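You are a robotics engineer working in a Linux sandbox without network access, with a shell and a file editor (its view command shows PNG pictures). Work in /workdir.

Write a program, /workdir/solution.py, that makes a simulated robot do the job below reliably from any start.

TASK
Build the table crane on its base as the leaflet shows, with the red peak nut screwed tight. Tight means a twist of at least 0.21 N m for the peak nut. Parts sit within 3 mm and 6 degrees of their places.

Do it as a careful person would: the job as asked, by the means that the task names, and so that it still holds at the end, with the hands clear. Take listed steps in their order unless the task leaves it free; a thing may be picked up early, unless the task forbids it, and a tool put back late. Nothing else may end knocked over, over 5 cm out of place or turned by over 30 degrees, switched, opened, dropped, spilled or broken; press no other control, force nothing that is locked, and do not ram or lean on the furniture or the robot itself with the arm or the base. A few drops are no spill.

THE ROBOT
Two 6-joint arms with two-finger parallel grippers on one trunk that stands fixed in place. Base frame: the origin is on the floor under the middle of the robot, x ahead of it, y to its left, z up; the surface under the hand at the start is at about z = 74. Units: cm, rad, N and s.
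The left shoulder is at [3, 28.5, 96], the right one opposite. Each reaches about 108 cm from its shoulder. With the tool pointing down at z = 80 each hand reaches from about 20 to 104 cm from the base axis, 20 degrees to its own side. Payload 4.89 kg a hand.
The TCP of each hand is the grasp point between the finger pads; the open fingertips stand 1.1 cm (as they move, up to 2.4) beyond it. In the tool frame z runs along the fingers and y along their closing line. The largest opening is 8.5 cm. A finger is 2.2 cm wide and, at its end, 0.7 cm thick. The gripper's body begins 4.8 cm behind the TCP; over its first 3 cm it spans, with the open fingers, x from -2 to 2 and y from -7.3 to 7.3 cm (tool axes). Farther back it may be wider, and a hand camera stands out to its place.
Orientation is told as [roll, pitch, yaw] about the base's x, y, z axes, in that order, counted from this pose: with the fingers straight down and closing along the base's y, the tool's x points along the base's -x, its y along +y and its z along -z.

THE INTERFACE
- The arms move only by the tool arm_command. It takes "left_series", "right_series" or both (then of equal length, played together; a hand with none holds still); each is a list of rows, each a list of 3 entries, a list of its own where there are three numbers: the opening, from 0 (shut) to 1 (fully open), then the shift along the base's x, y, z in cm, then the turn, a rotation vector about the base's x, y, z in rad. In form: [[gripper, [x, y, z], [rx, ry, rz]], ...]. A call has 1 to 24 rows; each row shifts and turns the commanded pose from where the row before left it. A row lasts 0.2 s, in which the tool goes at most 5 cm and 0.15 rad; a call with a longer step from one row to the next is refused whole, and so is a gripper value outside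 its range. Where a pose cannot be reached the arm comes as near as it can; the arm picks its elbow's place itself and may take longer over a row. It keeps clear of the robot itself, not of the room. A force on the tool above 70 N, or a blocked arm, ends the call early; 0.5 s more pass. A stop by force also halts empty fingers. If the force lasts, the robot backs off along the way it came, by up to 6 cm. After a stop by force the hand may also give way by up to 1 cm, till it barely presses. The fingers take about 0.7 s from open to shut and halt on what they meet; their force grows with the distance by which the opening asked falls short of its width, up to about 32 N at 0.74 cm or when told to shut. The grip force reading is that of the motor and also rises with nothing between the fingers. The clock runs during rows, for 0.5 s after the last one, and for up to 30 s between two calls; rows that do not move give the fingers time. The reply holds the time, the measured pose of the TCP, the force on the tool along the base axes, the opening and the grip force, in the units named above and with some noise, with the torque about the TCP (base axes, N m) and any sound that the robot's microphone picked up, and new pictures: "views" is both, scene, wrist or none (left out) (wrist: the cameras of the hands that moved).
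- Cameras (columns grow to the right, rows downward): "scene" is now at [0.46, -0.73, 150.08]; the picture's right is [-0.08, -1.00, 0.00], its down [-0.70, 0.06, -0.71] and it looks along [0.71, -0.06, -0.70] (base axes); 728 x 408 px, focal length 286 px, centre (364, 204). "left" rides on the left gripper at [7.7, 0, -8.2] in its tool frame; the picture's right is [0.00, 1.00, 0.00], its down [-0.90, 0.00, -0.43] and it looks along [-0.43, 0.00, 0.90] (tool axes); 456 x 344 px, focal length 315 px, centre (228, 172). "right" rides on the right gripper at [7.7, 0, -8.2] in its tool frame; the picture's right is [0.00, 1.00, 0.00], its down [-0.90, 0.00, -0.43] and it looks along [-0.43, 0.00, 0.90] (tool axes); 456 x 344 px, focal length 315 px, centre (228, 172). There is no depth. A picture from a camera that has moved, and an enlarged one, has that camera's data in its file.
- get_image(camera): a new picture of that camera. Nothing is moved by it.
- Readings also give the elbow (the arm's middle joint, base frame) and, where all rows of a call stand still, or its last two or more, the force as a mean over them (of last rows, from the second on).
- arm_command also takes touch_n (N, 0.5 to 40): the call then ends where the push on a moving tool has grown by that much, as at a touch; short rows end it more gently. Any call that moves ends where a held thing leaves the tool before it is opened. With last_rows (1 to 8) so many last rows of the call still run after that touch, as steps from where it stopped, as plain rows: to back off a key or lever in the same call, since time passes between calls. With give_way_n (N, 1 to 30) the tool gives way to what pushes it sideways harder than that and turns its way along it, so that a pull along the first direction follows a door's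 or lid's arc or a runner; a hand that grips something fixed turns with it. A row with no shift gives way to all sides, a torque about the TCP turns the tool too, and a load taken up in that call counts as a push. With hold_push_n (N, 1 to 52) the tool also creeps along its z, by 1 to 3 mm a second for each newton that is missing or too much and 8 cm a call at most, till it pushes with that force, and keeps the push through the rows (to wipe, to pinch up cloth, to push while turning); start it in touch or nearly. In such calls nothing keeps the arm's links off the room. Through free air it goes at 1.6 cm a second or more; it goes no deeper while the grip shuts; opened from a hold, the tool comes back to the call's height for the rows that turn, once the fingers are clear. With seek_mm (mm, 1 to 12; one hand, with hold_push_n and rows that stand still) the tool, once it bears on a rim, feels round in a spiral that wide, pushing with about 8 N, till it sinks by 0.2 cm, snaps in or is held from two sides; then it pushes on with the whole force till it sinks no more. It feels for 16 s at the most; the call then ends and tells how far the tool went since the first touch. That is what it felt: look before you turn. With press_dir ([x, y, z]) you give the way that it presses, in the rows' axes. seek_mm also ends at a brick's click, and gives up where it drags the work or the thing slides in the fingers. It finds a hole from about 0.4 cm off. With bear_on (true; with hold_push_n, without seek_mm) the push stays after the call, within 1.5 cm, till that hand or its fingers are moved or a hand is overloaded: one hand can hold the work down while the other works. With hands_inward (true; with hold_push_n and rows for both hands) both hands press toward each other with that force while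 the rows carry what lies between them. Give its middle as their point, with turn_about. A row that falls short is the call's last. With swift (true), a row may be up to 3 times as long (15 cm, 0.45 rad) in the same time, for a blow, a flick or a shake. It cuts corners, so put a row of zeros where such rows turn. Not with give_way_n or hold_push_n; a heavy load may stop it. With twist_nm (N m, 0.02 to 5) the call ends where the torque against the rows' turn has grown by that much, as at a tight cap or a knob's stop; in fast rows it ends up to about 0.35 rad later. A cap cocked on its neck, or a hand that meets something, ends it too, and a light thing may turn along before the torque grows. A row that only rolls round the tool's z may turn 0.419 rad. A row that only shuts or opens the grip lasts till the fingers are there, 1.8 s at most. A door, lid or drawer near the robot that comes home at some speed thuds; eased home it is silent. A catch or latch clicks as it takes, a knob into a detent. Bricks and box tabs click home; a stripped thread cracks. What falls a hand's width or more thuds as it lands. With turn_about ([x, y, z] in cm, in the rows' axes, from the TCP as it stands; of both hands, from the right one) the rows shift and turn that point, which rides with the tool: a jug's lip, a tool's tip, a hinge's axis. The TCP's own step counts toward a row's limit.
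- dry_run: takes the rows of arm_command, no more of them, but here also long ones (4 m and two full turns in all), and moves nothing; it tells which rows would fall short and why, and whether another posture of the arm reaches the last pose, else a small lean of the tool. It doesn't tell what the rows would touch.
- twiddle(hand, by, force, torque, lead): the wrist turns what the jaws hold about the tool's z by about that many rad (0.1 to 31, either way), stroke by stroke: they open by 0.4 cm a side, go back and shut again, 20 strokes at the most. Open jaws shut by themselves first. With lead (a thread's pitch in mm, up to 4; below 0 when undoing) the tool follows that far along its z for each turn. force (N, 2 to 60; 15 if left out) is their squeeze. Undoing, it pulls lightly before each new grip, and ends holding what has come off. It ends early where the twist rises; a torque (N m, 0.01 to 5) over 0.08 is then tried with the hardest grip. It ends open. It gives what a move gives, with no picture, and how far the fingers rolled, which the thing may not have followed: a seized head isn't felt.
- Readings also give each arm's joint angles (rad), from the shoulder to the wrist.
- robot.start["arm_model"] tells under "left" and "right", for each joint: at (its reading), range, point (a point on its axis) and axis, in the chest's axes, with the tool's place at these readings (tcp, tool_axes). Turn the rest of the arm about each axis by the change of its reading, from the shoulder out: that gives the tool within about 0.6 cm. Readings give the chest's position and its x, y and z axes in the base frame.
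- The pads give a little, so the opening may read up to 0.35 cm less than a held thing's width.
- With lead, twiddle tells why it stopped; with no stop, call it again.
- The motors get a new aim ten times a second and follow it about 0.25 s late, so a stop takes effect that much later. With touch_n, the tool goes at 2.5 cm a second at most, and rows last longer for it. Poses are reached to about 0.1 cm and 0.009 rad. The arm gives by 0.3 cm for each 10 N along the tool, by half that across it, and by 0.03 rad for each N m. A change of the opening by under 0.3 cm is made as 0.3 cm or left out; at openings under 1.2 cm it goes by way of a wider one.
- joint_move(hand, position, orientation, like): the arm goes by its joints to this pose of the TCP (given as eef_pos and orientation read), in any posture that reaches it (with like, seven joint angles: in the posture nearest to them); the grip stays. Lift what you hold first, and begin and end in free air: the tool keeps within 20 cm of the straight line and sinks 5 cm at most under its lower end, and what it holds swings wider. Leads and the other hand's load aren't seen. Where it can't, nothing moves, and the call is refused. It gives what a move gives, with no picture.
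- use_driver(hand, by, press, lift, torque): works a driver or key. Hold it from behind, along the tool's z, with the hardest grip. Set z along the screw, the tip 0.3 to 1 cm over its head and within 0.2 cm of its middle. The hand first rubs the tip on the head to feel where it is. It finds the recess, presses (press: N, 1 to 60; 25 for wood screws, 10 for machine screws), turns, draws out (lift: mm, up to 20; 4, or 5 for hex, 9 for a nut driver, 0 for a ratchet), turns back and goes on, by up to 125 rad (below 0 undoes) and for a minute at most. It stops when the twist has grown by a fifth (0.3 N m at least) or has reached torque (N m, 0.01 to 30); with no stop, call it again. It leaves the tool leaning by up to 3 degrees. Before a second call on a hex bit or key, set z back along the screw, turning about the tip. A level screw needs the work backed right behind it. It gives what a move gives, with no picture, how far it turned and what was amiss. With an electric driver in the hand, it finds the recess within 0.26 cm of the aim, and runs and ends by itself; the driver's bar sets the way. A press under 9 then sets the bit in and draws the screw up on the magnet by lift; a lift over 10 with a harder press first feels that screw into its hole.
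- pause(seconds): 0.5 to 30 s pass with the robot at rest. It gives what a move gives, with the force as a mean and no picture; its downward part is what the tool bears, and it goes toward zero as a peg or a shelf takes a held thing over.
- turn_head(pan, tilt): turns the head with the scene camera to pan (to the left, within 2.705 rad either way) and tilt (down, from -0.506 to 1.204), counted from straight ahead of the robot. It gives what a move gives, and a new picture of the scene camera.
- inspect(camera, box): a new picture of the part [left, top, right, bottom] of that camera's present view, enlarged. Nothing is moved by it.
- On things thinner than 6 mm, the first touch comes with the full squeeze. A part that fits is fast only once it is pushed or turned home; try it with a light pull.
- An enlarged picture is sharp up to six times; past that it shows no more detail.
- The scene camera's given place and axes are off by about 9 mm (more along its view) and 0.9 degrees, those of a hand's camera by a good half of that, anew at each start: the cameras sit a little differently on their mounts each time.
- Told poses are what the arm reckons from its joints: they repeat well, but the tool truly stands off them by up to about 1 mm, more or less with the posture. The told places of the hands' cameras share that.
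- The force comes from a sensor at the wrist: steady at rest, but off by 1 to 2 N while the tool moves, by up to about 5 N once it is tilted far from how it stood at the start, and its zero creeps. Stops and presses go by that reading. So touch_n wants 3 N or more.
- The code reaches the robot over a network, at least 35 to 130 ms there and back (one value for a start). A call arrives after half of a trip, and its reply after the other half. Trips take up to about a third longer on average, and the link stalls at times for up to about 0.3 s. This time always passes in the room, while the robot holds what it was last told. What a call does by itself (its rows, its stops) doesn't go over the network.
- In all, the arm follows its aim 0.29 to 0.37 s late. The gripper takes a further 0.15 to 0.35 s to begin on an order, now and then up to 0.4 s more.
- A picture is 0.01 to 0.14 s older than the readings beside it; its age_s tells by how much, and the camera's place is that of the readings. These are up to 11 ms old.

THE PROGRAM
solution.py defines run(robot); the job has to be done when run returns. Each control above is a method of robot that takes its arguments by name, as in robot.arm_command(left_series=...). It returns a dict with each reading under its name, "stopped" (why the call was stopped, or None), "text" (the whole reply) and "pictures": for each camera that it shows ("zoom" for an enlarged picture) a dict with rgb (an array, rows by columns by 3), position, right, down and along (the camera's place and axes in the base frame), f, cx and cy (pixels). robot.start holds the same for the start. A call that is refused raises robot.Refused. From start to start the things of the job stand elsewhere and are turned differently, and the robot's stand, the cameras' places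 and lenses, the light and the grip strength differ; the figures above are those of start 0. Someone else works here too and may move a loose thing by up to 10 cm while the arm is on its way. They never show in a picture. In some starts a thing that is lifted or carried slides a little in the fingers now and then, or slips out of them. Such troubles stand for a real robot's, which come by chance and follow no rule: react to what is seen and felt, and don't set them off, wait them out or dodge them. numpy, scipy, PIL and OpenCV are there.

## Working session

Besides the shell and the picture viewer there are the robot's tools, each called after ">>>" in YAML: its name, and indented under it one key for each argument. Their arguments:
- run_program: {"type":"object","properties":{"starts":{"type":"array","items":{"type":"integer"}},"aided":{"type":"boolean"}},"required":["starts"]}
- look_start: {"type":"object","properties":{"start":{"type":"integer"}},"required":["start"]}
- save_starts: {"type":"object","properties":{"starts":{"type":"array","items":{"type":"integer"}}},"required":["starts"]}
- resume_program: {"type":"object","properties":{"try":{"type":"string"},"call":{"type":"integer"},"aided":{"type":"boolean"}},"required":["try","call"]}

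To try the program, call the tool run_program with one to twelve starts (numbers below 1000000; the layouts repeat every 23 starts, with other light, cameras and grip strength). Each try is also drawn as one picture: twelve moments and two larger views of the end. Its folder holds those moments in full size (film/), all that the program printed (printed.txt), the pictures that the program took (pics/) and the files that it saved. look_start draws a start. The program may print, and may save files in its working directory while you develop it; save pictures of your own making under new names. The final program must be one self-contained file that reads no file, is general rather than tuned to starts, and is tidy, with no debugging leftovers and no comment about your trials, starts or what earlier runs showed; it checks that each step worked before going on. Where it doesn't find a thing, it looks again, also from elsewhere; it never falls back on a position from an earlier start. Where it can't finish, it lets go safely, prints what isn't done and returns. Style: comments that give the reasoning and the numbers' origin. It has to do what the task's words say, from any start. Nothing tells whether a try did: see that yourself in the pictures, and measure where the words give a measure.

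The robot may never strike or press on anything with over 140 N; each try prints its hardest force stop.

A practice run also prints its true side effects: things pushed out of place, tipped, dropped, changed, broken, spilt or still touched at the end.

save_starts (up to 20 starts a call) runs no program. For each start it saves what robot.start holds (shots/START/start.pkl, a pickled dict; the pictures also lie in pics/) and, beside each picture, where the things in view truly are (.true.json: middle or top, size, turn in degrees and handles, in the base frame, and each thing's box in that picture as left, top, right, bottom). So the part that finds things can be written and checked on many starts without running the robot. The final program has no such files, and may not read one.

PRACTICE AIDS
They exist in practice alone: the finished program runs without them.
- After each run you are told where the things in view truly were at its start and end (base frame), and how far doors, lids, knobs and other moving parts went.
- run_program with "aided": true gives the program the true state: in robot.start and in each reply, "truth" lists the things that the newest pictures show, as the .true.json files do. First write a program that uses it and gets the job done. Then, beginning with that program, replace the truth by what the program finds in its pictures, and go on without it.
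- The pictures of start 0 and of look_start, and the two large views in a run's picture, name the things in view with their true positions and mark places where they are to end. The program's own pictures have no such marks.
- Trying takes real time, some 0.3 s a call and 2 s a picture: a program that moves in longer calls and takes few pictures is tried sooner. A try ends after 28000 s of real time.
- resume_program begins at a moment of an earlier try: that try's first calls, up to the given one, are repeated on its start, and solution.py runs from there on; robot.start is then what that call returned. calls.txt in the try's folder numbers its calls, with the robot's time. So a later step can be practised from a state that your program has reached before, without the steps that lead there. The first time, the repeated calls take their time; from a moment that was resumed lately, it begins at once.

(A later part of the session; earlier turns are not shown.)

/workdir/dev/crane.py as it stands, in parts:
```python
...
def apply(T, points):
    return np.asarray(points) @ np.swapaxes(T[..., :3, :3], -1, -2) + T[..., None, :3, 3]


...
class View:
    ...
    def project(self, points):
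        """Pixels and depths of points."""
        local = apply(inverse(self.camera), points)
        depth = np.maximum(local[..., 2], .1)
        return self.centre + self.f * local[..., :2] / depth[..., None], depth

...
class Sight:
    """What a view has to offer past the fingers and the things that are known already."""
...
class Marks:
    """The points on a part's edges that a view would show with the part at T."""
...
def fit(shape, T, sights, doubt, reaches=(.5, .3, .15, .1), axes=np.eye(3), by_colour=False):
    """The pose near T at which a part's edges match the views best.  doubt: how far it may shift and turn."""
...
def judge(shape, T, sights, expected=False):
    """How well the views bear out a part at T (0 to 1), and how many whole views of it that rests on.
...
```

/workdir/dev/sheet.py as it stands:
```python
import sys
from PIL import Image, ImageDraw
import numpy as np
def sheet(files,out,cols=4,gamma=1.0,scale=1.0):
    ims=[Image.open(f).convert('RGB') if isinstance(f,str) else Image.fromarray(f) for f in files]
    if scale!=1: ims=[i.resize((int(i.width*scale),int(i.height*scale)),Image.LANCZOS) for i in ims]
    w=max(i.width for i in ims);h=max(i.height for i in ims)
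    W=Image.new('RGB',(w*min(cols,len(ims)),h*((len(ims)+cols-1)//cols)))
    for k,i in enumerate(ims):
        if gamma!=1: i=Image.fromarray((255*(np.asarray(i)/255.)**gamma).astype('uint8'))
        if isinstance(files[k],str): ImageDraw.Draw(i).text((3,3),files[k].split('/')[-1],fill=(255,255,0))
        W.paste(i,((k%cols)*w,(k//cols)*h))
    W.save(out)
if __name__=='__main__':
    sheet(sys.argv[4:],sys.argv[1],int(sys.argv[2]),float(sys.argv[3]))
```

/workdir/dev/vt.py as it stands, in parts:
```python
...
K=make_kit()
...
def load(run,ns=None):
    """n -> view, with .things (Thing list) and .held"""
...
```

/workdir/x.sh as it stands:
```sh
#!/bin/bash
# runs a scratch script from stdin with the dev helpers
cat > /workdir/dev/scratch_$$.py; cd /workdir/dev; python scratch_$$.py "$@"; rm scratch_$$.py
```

```bash
cd /workdir; cat dev/vt.py dev/show.py dev/replay.py dev/ed.py dev/truth.py dev/t11.py; ls runs/015_start2 runs/014_start2
```

```text
"""Development only: views from recorded runs."""
import sys; sys.path.insert(0,'/workdir/dev')
from crane import *
import crane,rec,truth,pickle,time,copy
from sheet import sheet
np.set_printoptions(precision=3,suppress=True,linewidth=200)
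K=make_kit()
class FH: pass
def load(run,ns=None):
    """n -> view, with .things (Thing list) and .held"""
    L=rec.load(run); S=L[0][2]; H={}
    for side in('left','right'): H[side]=Hand(type('R',(),{'start':S}),side)
    V={};n=0
    for i,(name,k,r,tag) in enumerate(L[1:]):
        if name=='note': note=k; continue
        n+=1
        if name=='get_image' and (ns is None or n in ns):
            _,side,tool,gap,things,mount,table=note; h=copy.copy(H[side]); h.tool,h.gap,h.mount=tool,gap,mount
            v=View(h,tool,gap).expose(r['pictures'][side]['rgb']); H[side].white=h.white; v.tag=tag; v.n=n; v.table=table; v.rgb=r['pictures'][side]['rgb']
            v.things=[Thing(K[a],b) for a,b,c in things]; v.held=next((t for t,x in zip(v.things,things) if x[2]),None); v.truth=r.get('truth'); V[n]=v
    return V
def canvas(v,s=2,g=.8):
    im=cv2.resize((255*np.clip(v.image*.6,0,1)**g).astype('uint8'),None,fx=s,fy=s,interpolation=cv2.INTER_CUBIC)
    cv2.putText(im,str(v.n),(3,20),0,.7,(255,0,255),1,cv2.LINE_AA); return im
def draw(im,v,shape,T,sight=None,s=2,col=None):
    m=Marks(sight or Sight(v,[]),shape,T).match(.1)
    for p,st,o in zip(v.project(apply(T,m.points))[0],m.strength,m.offsets):
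        c=col or ((0,255,255) if st>.5 and abs(o)<1.5 else (255,0,255) if st>.5 else (255,255,255))
        cv2.circle(im,tuple(np.round(((p+.5)*s-.5)*16).astype(int)),12,c,-1,cv2.LINE_AA,4)
    return im
import sys; sys.path.insert(0,'/workdir/dev')
import rec,cv2,numpy as np
from sheet import sheet
def pics(run):
    out=[];n=-1
    for name,k,r,tag in rec.load(run):
        if name=='note': continue
        n+=1
        if name in('get_image','inspect'):
            for c,P in r['pictures'].items(): out.append((n,tag,P))
    return out
if __name__=='__main__':
    ims=[]
    for n,tag,P in pics(sys.argv[1]):
        if len(sys.argv)>2 and not(int(sys.argv[2])<=n<=int(sys.argv[3])): continue
        if len(sys.argv)>4 and sys.argv[4] not in tag: continue
        im=(255*(P['rgb']/255.)**.8).astype('uint8').copy(); cv2.putText(im,'%d %s'%(n,tag),(3,14),0,.5,(255,0,255),1,cv2.LINE_AA); ims.append(im)
    sheet(ims[:24],'/workdir/pics/o.png',4)
"""Development only: runs the program against the recorded replies of a try."""
import sys; sys.path.insert(0,'/workdir/dev')
import numpy as np, rec, crane as C, harness, os, time
class End(BaseException): pass
class Fake:
    class Refused(Exception): pass
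    def __init__(s,run,upto=10**9):
        L=[x for x in rec.load(run) if x[0]!='note']; s.start=L[0][2]; s.L=L[1:]; s.n=0; s.t=0; s.upto=upto
    def __getattr__(s,name):
        def call(**k):
            if s.n>=min(len(s.L),s.upto): raise End('end')
            nm,kk,r,tag=s.L[s.n]
            if nm!=name: raise End('call %d: %s instead of %s'%(s.n+1,name,nm))
            s.n+=1; s.t=r.get('t',s.t)
            if r.get('refused'): raise s.Refused(r['refused'])
            return r
        return call
def replay(run,upto=10**9,quiet=0):
    r=Fake(run,upto); t0=time.process_time()
    def note(*a):
        if r.n>=quiet: print('%3d %5.0f cpu%4.0f '%(r.n,r.t,time.process_time()-t0)+' '.join(map(harness.fmt,a)))
    C.note=note
    b=C.Builder(r)
    try: b.build()
    except End as e: print('END',e)
    except C.Trouble as e: print('TROUBLE',e)
    return b
if __name__=='__main__':
    replay(sys.argv[1],*map(int,sys.argv[2:]))
def sub(p,*pairs):
    p='/workdir/src/'+p; s=open(p).read()
    for a,b in pairs:
        assert s.count(a)==1,(p,a,s.count(a)); s=s.replace(a,b)
    open(p,'w').write(s)
def between(p,a,b,new):
    p='/workdir/src/'+p; s=open(p).read()
    i=s.index(a); j=s.index(b,i) if b else len(s)
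    open(p,'w').write(s[:i]+new+s[j:])
"""Development only: true poses from the practice aids."""
import json,numpy as np
import crane as C
NAMES={'ballast slab':'slab','counterweight':'counterweight','crane base':'base','crane cab':'cab','crane jib':'jib','crane winch':'winch','hook block':'hook','mast section':'mast','peak nut':'nut','slewing deck':'deck'}
CEN={'slab':(0,0,.8),'counterweight':(0,0,1.5),'base':(0,0,1.9),'cab':(0,0,1.5),'jib':(3.6,0,1.1),'winch':(0,0,1.5),'hook':(0,0,-1.7),'mast':(0,0,3.3),'nut':(0,0,2.2),'deck':(0,-1.35,2.75)}
def topose(K,t):
    n=NAMES[t['name']]; s=K[n]; yaw=np.radians(t['yaw'])
    if t['tilt']<8:
        R=C.spin(yaw)[:3,:3]
    else:
        r=s.rests[0]; h=np.arctan2(r[1,2],r[0,2]); want=yaw-(np.pi/2-.035 if n=='hook' else 0)
        R=(C.spin(want-h)@r)[:3,:3]
    T=C.pose(np.array(t['centre'])-R@CEN[n],R)
    if t['tilt']>=8: T[2,3]=74+s.rests[0][2,3]
    return n,T
def layout(K,i):
    th={}
    for c in('scene','left','right'):
        for t in json.load(open(f'/workdir/shots/{i%23}/pics/000_{c}.true.json'))['things']: th[(t['name'],tuple(t['centre']))]=t
    return [topose(K,t) for k,t in sorted(th.items())]
_K=None
def world(K,i):
    import pickle,os
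    old=C.make_kit; C.make_kit=lambda:K; w=C.World(74.); C.make_kit=old
    w.things=[C.Thing(K[n],T) for n,T in layout(K,i)]; w.crane=w.all('base')
    if os.path.exists('/workdir/dev/fixed.pkl'):
        w.things+=[C.Thing(K[n],T) for n,T in pickle.load(open('/workdir/dev/fixed.pkl','rb'))[i%23].items() if T is not None]
    return w
"""offline tumbled search on recorded views: t11.py RUN n1,n2,.. kind [which]"""
from vt import *
def scene(V,kind,centre):
    v=list(V.values())[-1]; old=crane.make_kit; crane.make_kit=lambda:K; w=World(v.table); crane.make_kit=old
    tr=[(truth.NAMES[t['name']],np.array(t['centre'])) for u in V.values() for t in u.truth]
    for t in v.things:
        n=t.shape.name
        if n in('leaflet','stand'): w.things.append(t); continue
        c=apply(t.pose,[truth.CEN[n]])[0]
        if any(a==n and length(c-b)<.6 for a,b in tr) and not(n==kind and length(c-centre)<2): w.things.append(t)
    w.crane=w.all('base'); return w
def test(run,ns,kind,centre=None):
    V=load(run,ns); out=[]; ims=[]
    T0={tuple(t['centre']):t for t in list(V.values())[-1].truth if truth.NAMES[t['name']]==kind}
    for c,t in T0.items():
        c=np.array(c)
        if centre is not None and length(c[:2]-centre)>3 or centre is None and t['tilt']<3: continue
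        w=scene(V,kind,c); W=Watcher(w,[None]); S=W.sights(list(V.values())); sh=K[kind]; t0=time.time()
        spots=[p for p in itertools.islice(patches(sh,S,w.table,W.open_table(S)),6)]
        if not spots: print(run,kind,c,'no patch'); continue
        sp=min(spots,key=lambda p:length(p-c[:2]))
        sc,T=search_tumbled(sh,S,sp,w.table,lambda T:W.unlikely(sh,T))
        if T is None: print(run,kind,c,'none'); continue
        print(run,kind,c,'tilt',t['tilt'],'| spots',len(spots),'d %.1f score %.2f unl %.2f err'%(length(sp-c[:2]),sc,W.unlikely(sh,T)),apply(T,[truth.CEN[kind]])[0]-c,'lean %.0f'%(lean(T)/DEG),w.lay(sh,T).resting,'%.1fs'%(time.time()-t0),flush=True)
        for s in best_sights(S,c,2):
            im=draw(canvas(s.view,3),s.view,sh,T,s,3); p=(3*s.view.project(c[None])[0][0]).astype(int); r=200 if kind!='jib' else 450
            ims.append(cv2.resize(cv2.getRectSubPix(im,(2*r,2*r),tuple(map(float,p))),(400,400),interpolation=cv2.INTER_AREA))
    return ims
if __name__=='__main__':
    sheet(test(sys.argv[1],list(map(int,sys.argv[2].split(','))),sys.argv[3]),'/workdir/pics/o.png',4)
runs/014_start2:
calls.txt
film
film.png
notes.txt
pics
printed.txt
rec.pkl
snaps.pkl
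solution.py

runs/015_start2:
calls.txt
film
film.png
notes.txt
pics
printed.txt
rec.pkl
snaps.pkl
solution.py
```

```bash
cd /workdir; cat runs/015_start2/notes.txt; echo; cat runs/014_start2/notes.txt | tail -75
```

```text
222     0    1 move left winch True 0.34 10.00 10.01
225   592   13 refit winch 0.88 [0.10 0.01]
226   595   16 at pick None [0.03 0.01 0.03]
227   596   18 gap 2.59 2.60
229   600   25 in hand winch 0.76 [-0.13 -0.00 0.13] [0.26 1.24 0.14] 2.59
229   600   25 built jib 0.87 0.42 [-0.02 -0.09 -0.01] [-0.41 -0.23 -0.14]
231   601   29 in hand winch 0.75 [0.03 0.00 -0.06] [0.01 0.20 0.18] 2.59
231   601   29 built jib 0.85 0.84 [-0.00 -0.00 0.01] [0.12 0.06 0.07]
234   605   37 stage 0.45 None [0.03 -0.00 0.46] [0.86 0.41] [0.03 0.02 0.02] [-0.01 -0.17 -0.04]
236   607   43 stage 0.10 None [0.02 0.01 0.12] [0.86 0.42] [0.04 0.02 0.02] [0.22 -0.29 -0.16]
239   610   48 built jib 0.89 0.70 [-0.03 -0.03 0.03] [-0.25 -0.01 -0.18]
239   610   48 seated winch 0.77 0.84 [-0.07 -0.06 0.02] [-0.63 0.27 1.20]
239   610   49 move right cab True 0.62 0.00 1.35
242   621   60 refit cab 0.85 [0.12 0.02]
243   624   64 at pick None [0.01 -0.01 -0.03]
244   625   65 gap 3.00 3.00
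246   631   75 in hand cab 0.82 [-0.03 0.03 -0.04] [0.81 2.15 -0.27] 3.00
246   631   75 built deck 0.69 0.28 [0.06 -0.01 0.00] [-0.09 0.00 -0.70]
248   632   78 in hand cab 0.79 [-0.05 -0.01 0.02] [-0.09 0.82 0.36] 3.00
248   632   78 built deck 0.73 0.50 [-0.00 0.02 -0.00] [0.01 0.01 -0.36]
251   636   87 stage 0.45 None [0.01 -0.03 0.46] [0.78 0.19] [0.00 0.14 -0.08] [0.25 0.10 -0.06]
253   638   93 stage 0.10 None [-0.02 -0.03 0.12] [0.73 0.19] [0.00 0.07 -0.20] [-1.32 0.13 -0.14]
256   641   99 built deck 0.78 0.27 [0.00 0.04 0.00] [-0.06 -0.09 0.20]
256   641   99 seated cab 0.80 1.00 [0.01 -0.15 0.17] [0.84 0.11 -0.43]
256   641  100 move right hook True 1.33 50.00 30.99
258   646  106 refit hook 0.86 [0.19 0.01]
259   650  110 at pick None [0.01 0.02 0.03]
260   651  112 gap 2.37 2.40
262   656  120 in hand hook 0.87 [-0.11 -0.00 0.21] [-0.13 0.15 0.18] 2.37
262   656  120 built jib 0.91 0.46 [-0.12 0.04 0.01] [-0.00 0.37 0.54]
264   657  124 in hand hook 0.86 [-0.01 -0.01 0.00] [-0.01 0.11 -0.19] 2.37
264   657  124 built jib 0.91 0.90 [0.01 0.02 -0.03] [0.14 -0.17 -0.06]
267   663  131 stage 3.30 None [0.01 -0.03 3.29] [0.88 0.40] [-0.09 0.04 0.10] [-0.24 0.34 -0.13]
269   667  137 stage 1.20 None [0.00 -0.02 1.19] [0.89 0.34] [-0.03 0.04 -0.09] [-0.30 -0.29 -0.11]
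271   669  141 stage 0.45 None [0.01 -0.01 0.47] [0.85 0.34] [-0.05 -0.01 -0.06] [0.26 -0.28 0.09]
273   671  144 stage 0.10 None [0.00 -0.00 0.10] [0.86 0.29] [-0.00 0.06 -0.10] [0.35 -0.43 -0.12]
276   674  148 built jib 0.83 0.43 [0.00 0.00 -0.02] [0.07 -0.00 -0.02]
276   674  148 seated hook 0.89 0.78 [0.10 -0.01 0.09] [-0.14 0.31 0.67]
276   674  148 move left counterweight True 0.35 10.00 10.22
279   684  158 refit counterweight 0.89 [0.09 0.01]
280   687  161 at pick None [0.06 0.00 -0.03]
281   688  162 gap 2.81 2.80
283   692  169 in hand counterweight 0.74 [-0.12 -0.02 0.03] [0.21 1.41 -0.21] 2.81
283   692  169 built jib 0.84 0.39 [0.09 -0.06 0.02] [0.39 -0.22 0.32]
285   693  171 in hand counterweight 0.80 [-1.30 -0.01 0.26] [0.36 30.54 -0.16] 2.81
285   693  171 built jib 0.83 0.74 [-0.00 -0.01 0.01] [-0.05 -0.03 0.03]
288   698  181 stage 0.45 stopped in row 9 (left hand): the force on the t [-0.02 0.03 0.68] [0.83 0.34] [0.14 0.01 -0.01] [-0.17 0.16 -0.06]
290   700  192 stage 0.10 None [0.06 -0.00 0.19] [0.52 0.29] [0.28 -0.02 -0.09] [-0.30 0.52 -0.98]
293   704  199 built jib 0.78 0.45 [0.04 0.04 -0.01] [0.03 -0.16 -0.65]
293   704  199 seated counterweight 0.56 0.72 [-0.06 -0.02 -0.01] [-0.79 1.15 0.35]
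297   711  208 built jib 0.69 1.53 [-0.06 -0.04 0.03] [-0.30 0.19 -0.23]
297   711  208 seated counterweight 0.60 2.23 [-0.38 0.18 -0.42] [3.84 6.19 2.17]
297   711  208 !! Step 14: the counterweight does not sit in its place.

183   393 1537 built nut 0.73 1.00 [-0.00 0.12 -0.12] [0.06 0.02 -2.95]
183   393 1537 twiddle None 9.01 0.46 [-0.02 0.02 -0.04] [-0.08 -0.14 3.01]
186   435 1767 built nut 0.72 1.00 [0.00 0.01 -0.02] [-0.02 0.10 -0.21]
186   435 1767 twiddle None 9.01 0.26 [-0.01 -0.05 -0.03] [-0.02 -0.02 2.79]
189   477 2013 built nut 0.74 1.00 [-0.02 0.01 0.01] [0.05 0.16 3.43]
189   477 2013 twiddle None 9.01 0.09 [-0.07 0.07 -0.02] [-0.04 0.01 2.78]
192   520 2260 built nut 0.72 1.00 [-0.00 -0.00 -0.08] [-0.08 0.16 -2.62]
192   520 2260 twiddle None 9.01 -0.08 [0.07 0.11 -0.03] [-0.02 0.02 2.76]
195   537 2366 built nut 0.75 1.00 [-0.02 -0.06 -0.10] [0.11 0.02 1.44]
195   537 2366 twiddle the twist at the wrist rose to the torque asked  1.40 -0.10 [-0.05 0.14 -0.01] [0.04 0.04 2.77]
200   545 2391 built base 0.75 0.60 [-0.04 -0.02 0.00] [0.00 0.00 0.05]
200   545 2391 built slab 0.94 2.00 [0.01 -0.02 0.01] [-0.01 -0.10 -0.12]
200   545 2391 built slab 0.87 1.24 [0.01 -0.03 0.00] [-0.11 0.11 0.06]
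200   545 2391 built mast 0.98 0.43 [0.03 -0.03 -0.00] [-0.17 -0.03 -0.40]
200   545 2391 built mast 0.87 0.40 [0.02 -0.05 -0.00] [0.25 0.02 -0.15]
200   545 2391 built mast 0.84 0.13 [0.11 -0.09 0.00] [-0.14 -0.25 -2.99]
200   545 2391 built deck 0.69 0.92 [-0.02 0.24 0.02] [0.01 0.22 -1.88]
200   545 2391 built jib 0.78 1.87 [-0.08 0.04 -0.11] [-0.68 -0.65 -0.39]
200   545 2391 built nut 0.78 2.00 [0.04 -0.11 -0.06] [0.06 0.13 0.23]
200   545 2391 twist -3.77 [-0.01 0.09 20.12] [-0.23 -0.01 -3.77]
202   549 2402 built jib 0.82 0.55 [-0.00 -0.03 -0.01] [0.24 -0.05 -0.76]
203   552 2410 at pick None [-0.07 -0.02 0.03]
205   555 2431 turned None
211   564 2461 built base 0.76 0.62 [-0.00 -0.00 0.00] [0.00 0.00 0.05]
211   564 2461 built slab 0.93 2.00 [0.01 -0.03 -0.00] [-0.13 0.02 0.04]
211   564 2461 built slab 0.88 1.25 [0.01 0.03 0.00] [0.02 -0.00 -0.07]
211   564 2461 built mast 0.97 0.43 [0.07 -0.01 0.00] [0.03 -0.04 0.06]
211   564 2461 built mast 0.89 0.42 [-0.06 -0.01 0.00] [-0.05 -0.00 -1.46]
211   564 2461 built mast 0.83 0.12 [0.07 0.03 -0.00] [-0.14 -0.23 1.81]
211   564 2461 built deck 0.68 0.96 [0.02 -0.06 -0.01] [0.02 -0.01 0.31]
211   564 2461 built jib 0.87 1.89 [-0.08 -0.07 -0.03] [0.60 0.27 0.77]
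211   564 2461 built nut 0.77 2.00 [-0.01 0.16 0.03] [-0.08 0.09 -0.03]
211   564 2461 twist -1.09 [-0.09 -0.07 20.07] [0.62 0.14 -1.09]
213   567 2471 built jib 0.86 0.50 [-0.03 -0.03 0.01] [-0.37 -0.23 0.17]
214   570 2478 at pick None [0.08 -0.02 0.03]
216   573 2493 turned None
222   582 2524 built base 0.75 0.62 [0.02 0.02 -0.00] [0.00 -0.00 -0.10]
222   582 2524 built slab 0.94 2.00 [0.00 0.01 0.00] [0.08 -0.02 0.08]
222   582 2524 built slab 0.88 1.25 [-0.00 -0.03 0.00] [-0.01 0.00 0.02]
222   582 2524 built mast 0.99 0.41 [-0.02 0.01 -0.00] [-0.00 0.01 -1.04]
222   582 2524 built mast 0.89 0.40 [-0.02 0.00 0.00] [-0.00 -0.05 2.88]
222   582 2524 built mast 0.89 0.13 [0.11 -0.17 0.00] [-0.11 -0.19 -0.99]
222   582 2524 built deck 0.68 0.95 [-0.00 0.03 0.00] [0.04 0.11 -1.10]
222   582 2524 built jib 0.84 1.89 [0.10 0.04 0.00] [0.09 0.18 -0.53]
222   582 2524 built nut 0.79 2.00 [-0.01 -0.04 0.00] [-0.01 0.04 -0.17]
222   582 2524 twist 0.39 [-0.07 -0.03 20.08] [0.36 0.17 0.39]
222   582 2525 move right hook True 1.33 50.00 30.99
224   586 2539 refit hook 0.86 [0.18 0.02]
225   590 2549 at pick None [-0.04 -0.06 0.02]
226   591 2554 gap 2.37 2.40
228   596 2572 in hand hook 0.87 [-0.10 -0.01 0.06] [-0.10 -1.14 0.05] 2.37
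228   596 2572 built jib 0.90 0.46 [-0.06 -0.03 -0.01] [-0.75 -0.11 -0.49]
230   597 2578 in hand hook 0.84 [0.02 -0.02 -0.04] [-0.08 0.04 -0.01] 2.37
230   597 2578 built jib 0.90 0.84 [-0.03 -0.00 -0.01] [0.27 0.02 0.04]
231   598 2582 above [0.03 -0.03 5.70]
233   608 2627 push None [0.01 0.00 -0.24] [-0.30 0.70 0.10]
236   612 2656 built jib 0.48 0.52 [-0.28 0.20 -0.01] [-0.00 -0.20 -0.26]
236   612 2656 seated hook 0.02 0.82 [0.08 -0.05 0.06] [-0.95 1.03 0.36]
240   622 2682 built jib 0.30 1.16 [-0.03 0.21 -0.02] [-0.05 -0.21 -0.91]
240   622 2682 seated hook 0.01 2.10 [-0.05 -0.04 -0.22] [-1.29 4.00 0.46]
240   622 2682 !! Step 11: the hook is not to be seen in its place
    Step 11: the hook is not to be seen in its place.
249   643 2737 found hook 0.66 [83.54 -28.30 75.30] 88.91 2
249   643 2739 !! Step 11: no hand can take the hook to its place.
    Step 11: no hand can take the hook to its place.
257   660 2782 refit counterweight 0.00 [0.58 0.08]
257   660 2782 refit counterweight 0.00 [0.61 0.11]
257   660 2782 gone counterweight [93.69 16.91 75.46] 0.00 0.92
257   660 2786 found counterweight 0.66 [75.89 -2.39 75.84] 92.54 2
257   660 2787 !! Step 11: no hand can take the hook to its place.
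    Step 11: no hand can take the hook to its place.
265   678 2832 !! Step 11: no hand can take the hook to its place.
    Step 11: no hand can take the hook to its place.
265   678 2832 !! Gave up: step 11 went wrong too often. Not built
    Gave up: step 11 went wrong too often. Not built in: hook, winch, cab, counterweight, counterweight. The nut is tight.
```

```bash
cd /workdir; rm -rf /tmp/src_ctx4; cp -r src /tmp/src_ctx4; ./x.sh <<'EOF'
from vt import *
V=load('015_start2')
print(sorted(V))
pairs=[(231,234),(231,236),(248,251),(248,253),(264,267),(264,269),(264,271),(264,273),(285,288),(285,290)]
for a,b in pairs:
    out=[]
    res=[]
    for n in (a,b):
        v=V[n]; jib=[t for t in v.things if t.shape.name=='jib'][0]
        s=Sight(v,[t for t in v.things if t is not jib])
        T=fit(jib.shape,jib.pose if not res else res[0][0],[s],[.3,.3,.1,.02,.02,.03],(.5,.3,.15,.1))
        res.append((T,s,judge(jib.shape,T,[s],True)))
    (T0,s0,j0),(T1,s1,j1)=res
    m=Marks(s1,K['jib'],T1)
    d=np.linalg.norm(s1.view.project(apply(T0,m.points))[0]-m.pixels,axis=1)*m.depths/s1.view.f
    print(a,b,np.round(j0,2),np.round(j1,2),'mean %.3f max %.3f'%(np.average(d,weights=m.lengths),d.max()),'judge old %.2f'%judge(K['jib'],T0,[s1],True)[0])
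EOF
```

```text
[225, 229, 231, 234, 236, 239, 242, 246, 248, 251, 253, 256, 258, 262, 264, 267, 269, 271, 273, 276, 279, 283, 285, 288, 290, 293, 295, 297]
231 234 [0.87 0.42] [0.88 0.4 ] mean 0.045 max 0.056 judge old 0.85
231 236 [0.87 0.42] [0.88 0.4 ] mean 0.059 max 0.078 judge old 0.81
248 251 [0.79 0.33] [0.8  0.24] mean 0.092 max 0.119 judge old 0.56
248 253 [0.79 0.33] [0.81 0.21] mean 0.076 max 0.123 judge old 0.67
264 267 [0.91 0.43] [0.89 0.4 ] mean 0.023 max 0.048 judge old 0.88
264 269 [0.91 0.43] [0.91 0.33] mean 0.016 max 0.023 judge old 0.92
264 271 [0.91 0.43] [0.85 0.32] mean 0.051 max 0.055 judge old 0.79
264 273 [0.91 0.43] [0.86 0.26] mean 0.048 max 0.055 judge old 0.83
285 288 [0.83 0.34] [0.82 0.32] mean 0.064 max 0.088 judge old 0.75
285 290 [0.83 0.34] [0.52 0.28] mean 0.188 max 0.278 judge old 0.29
```

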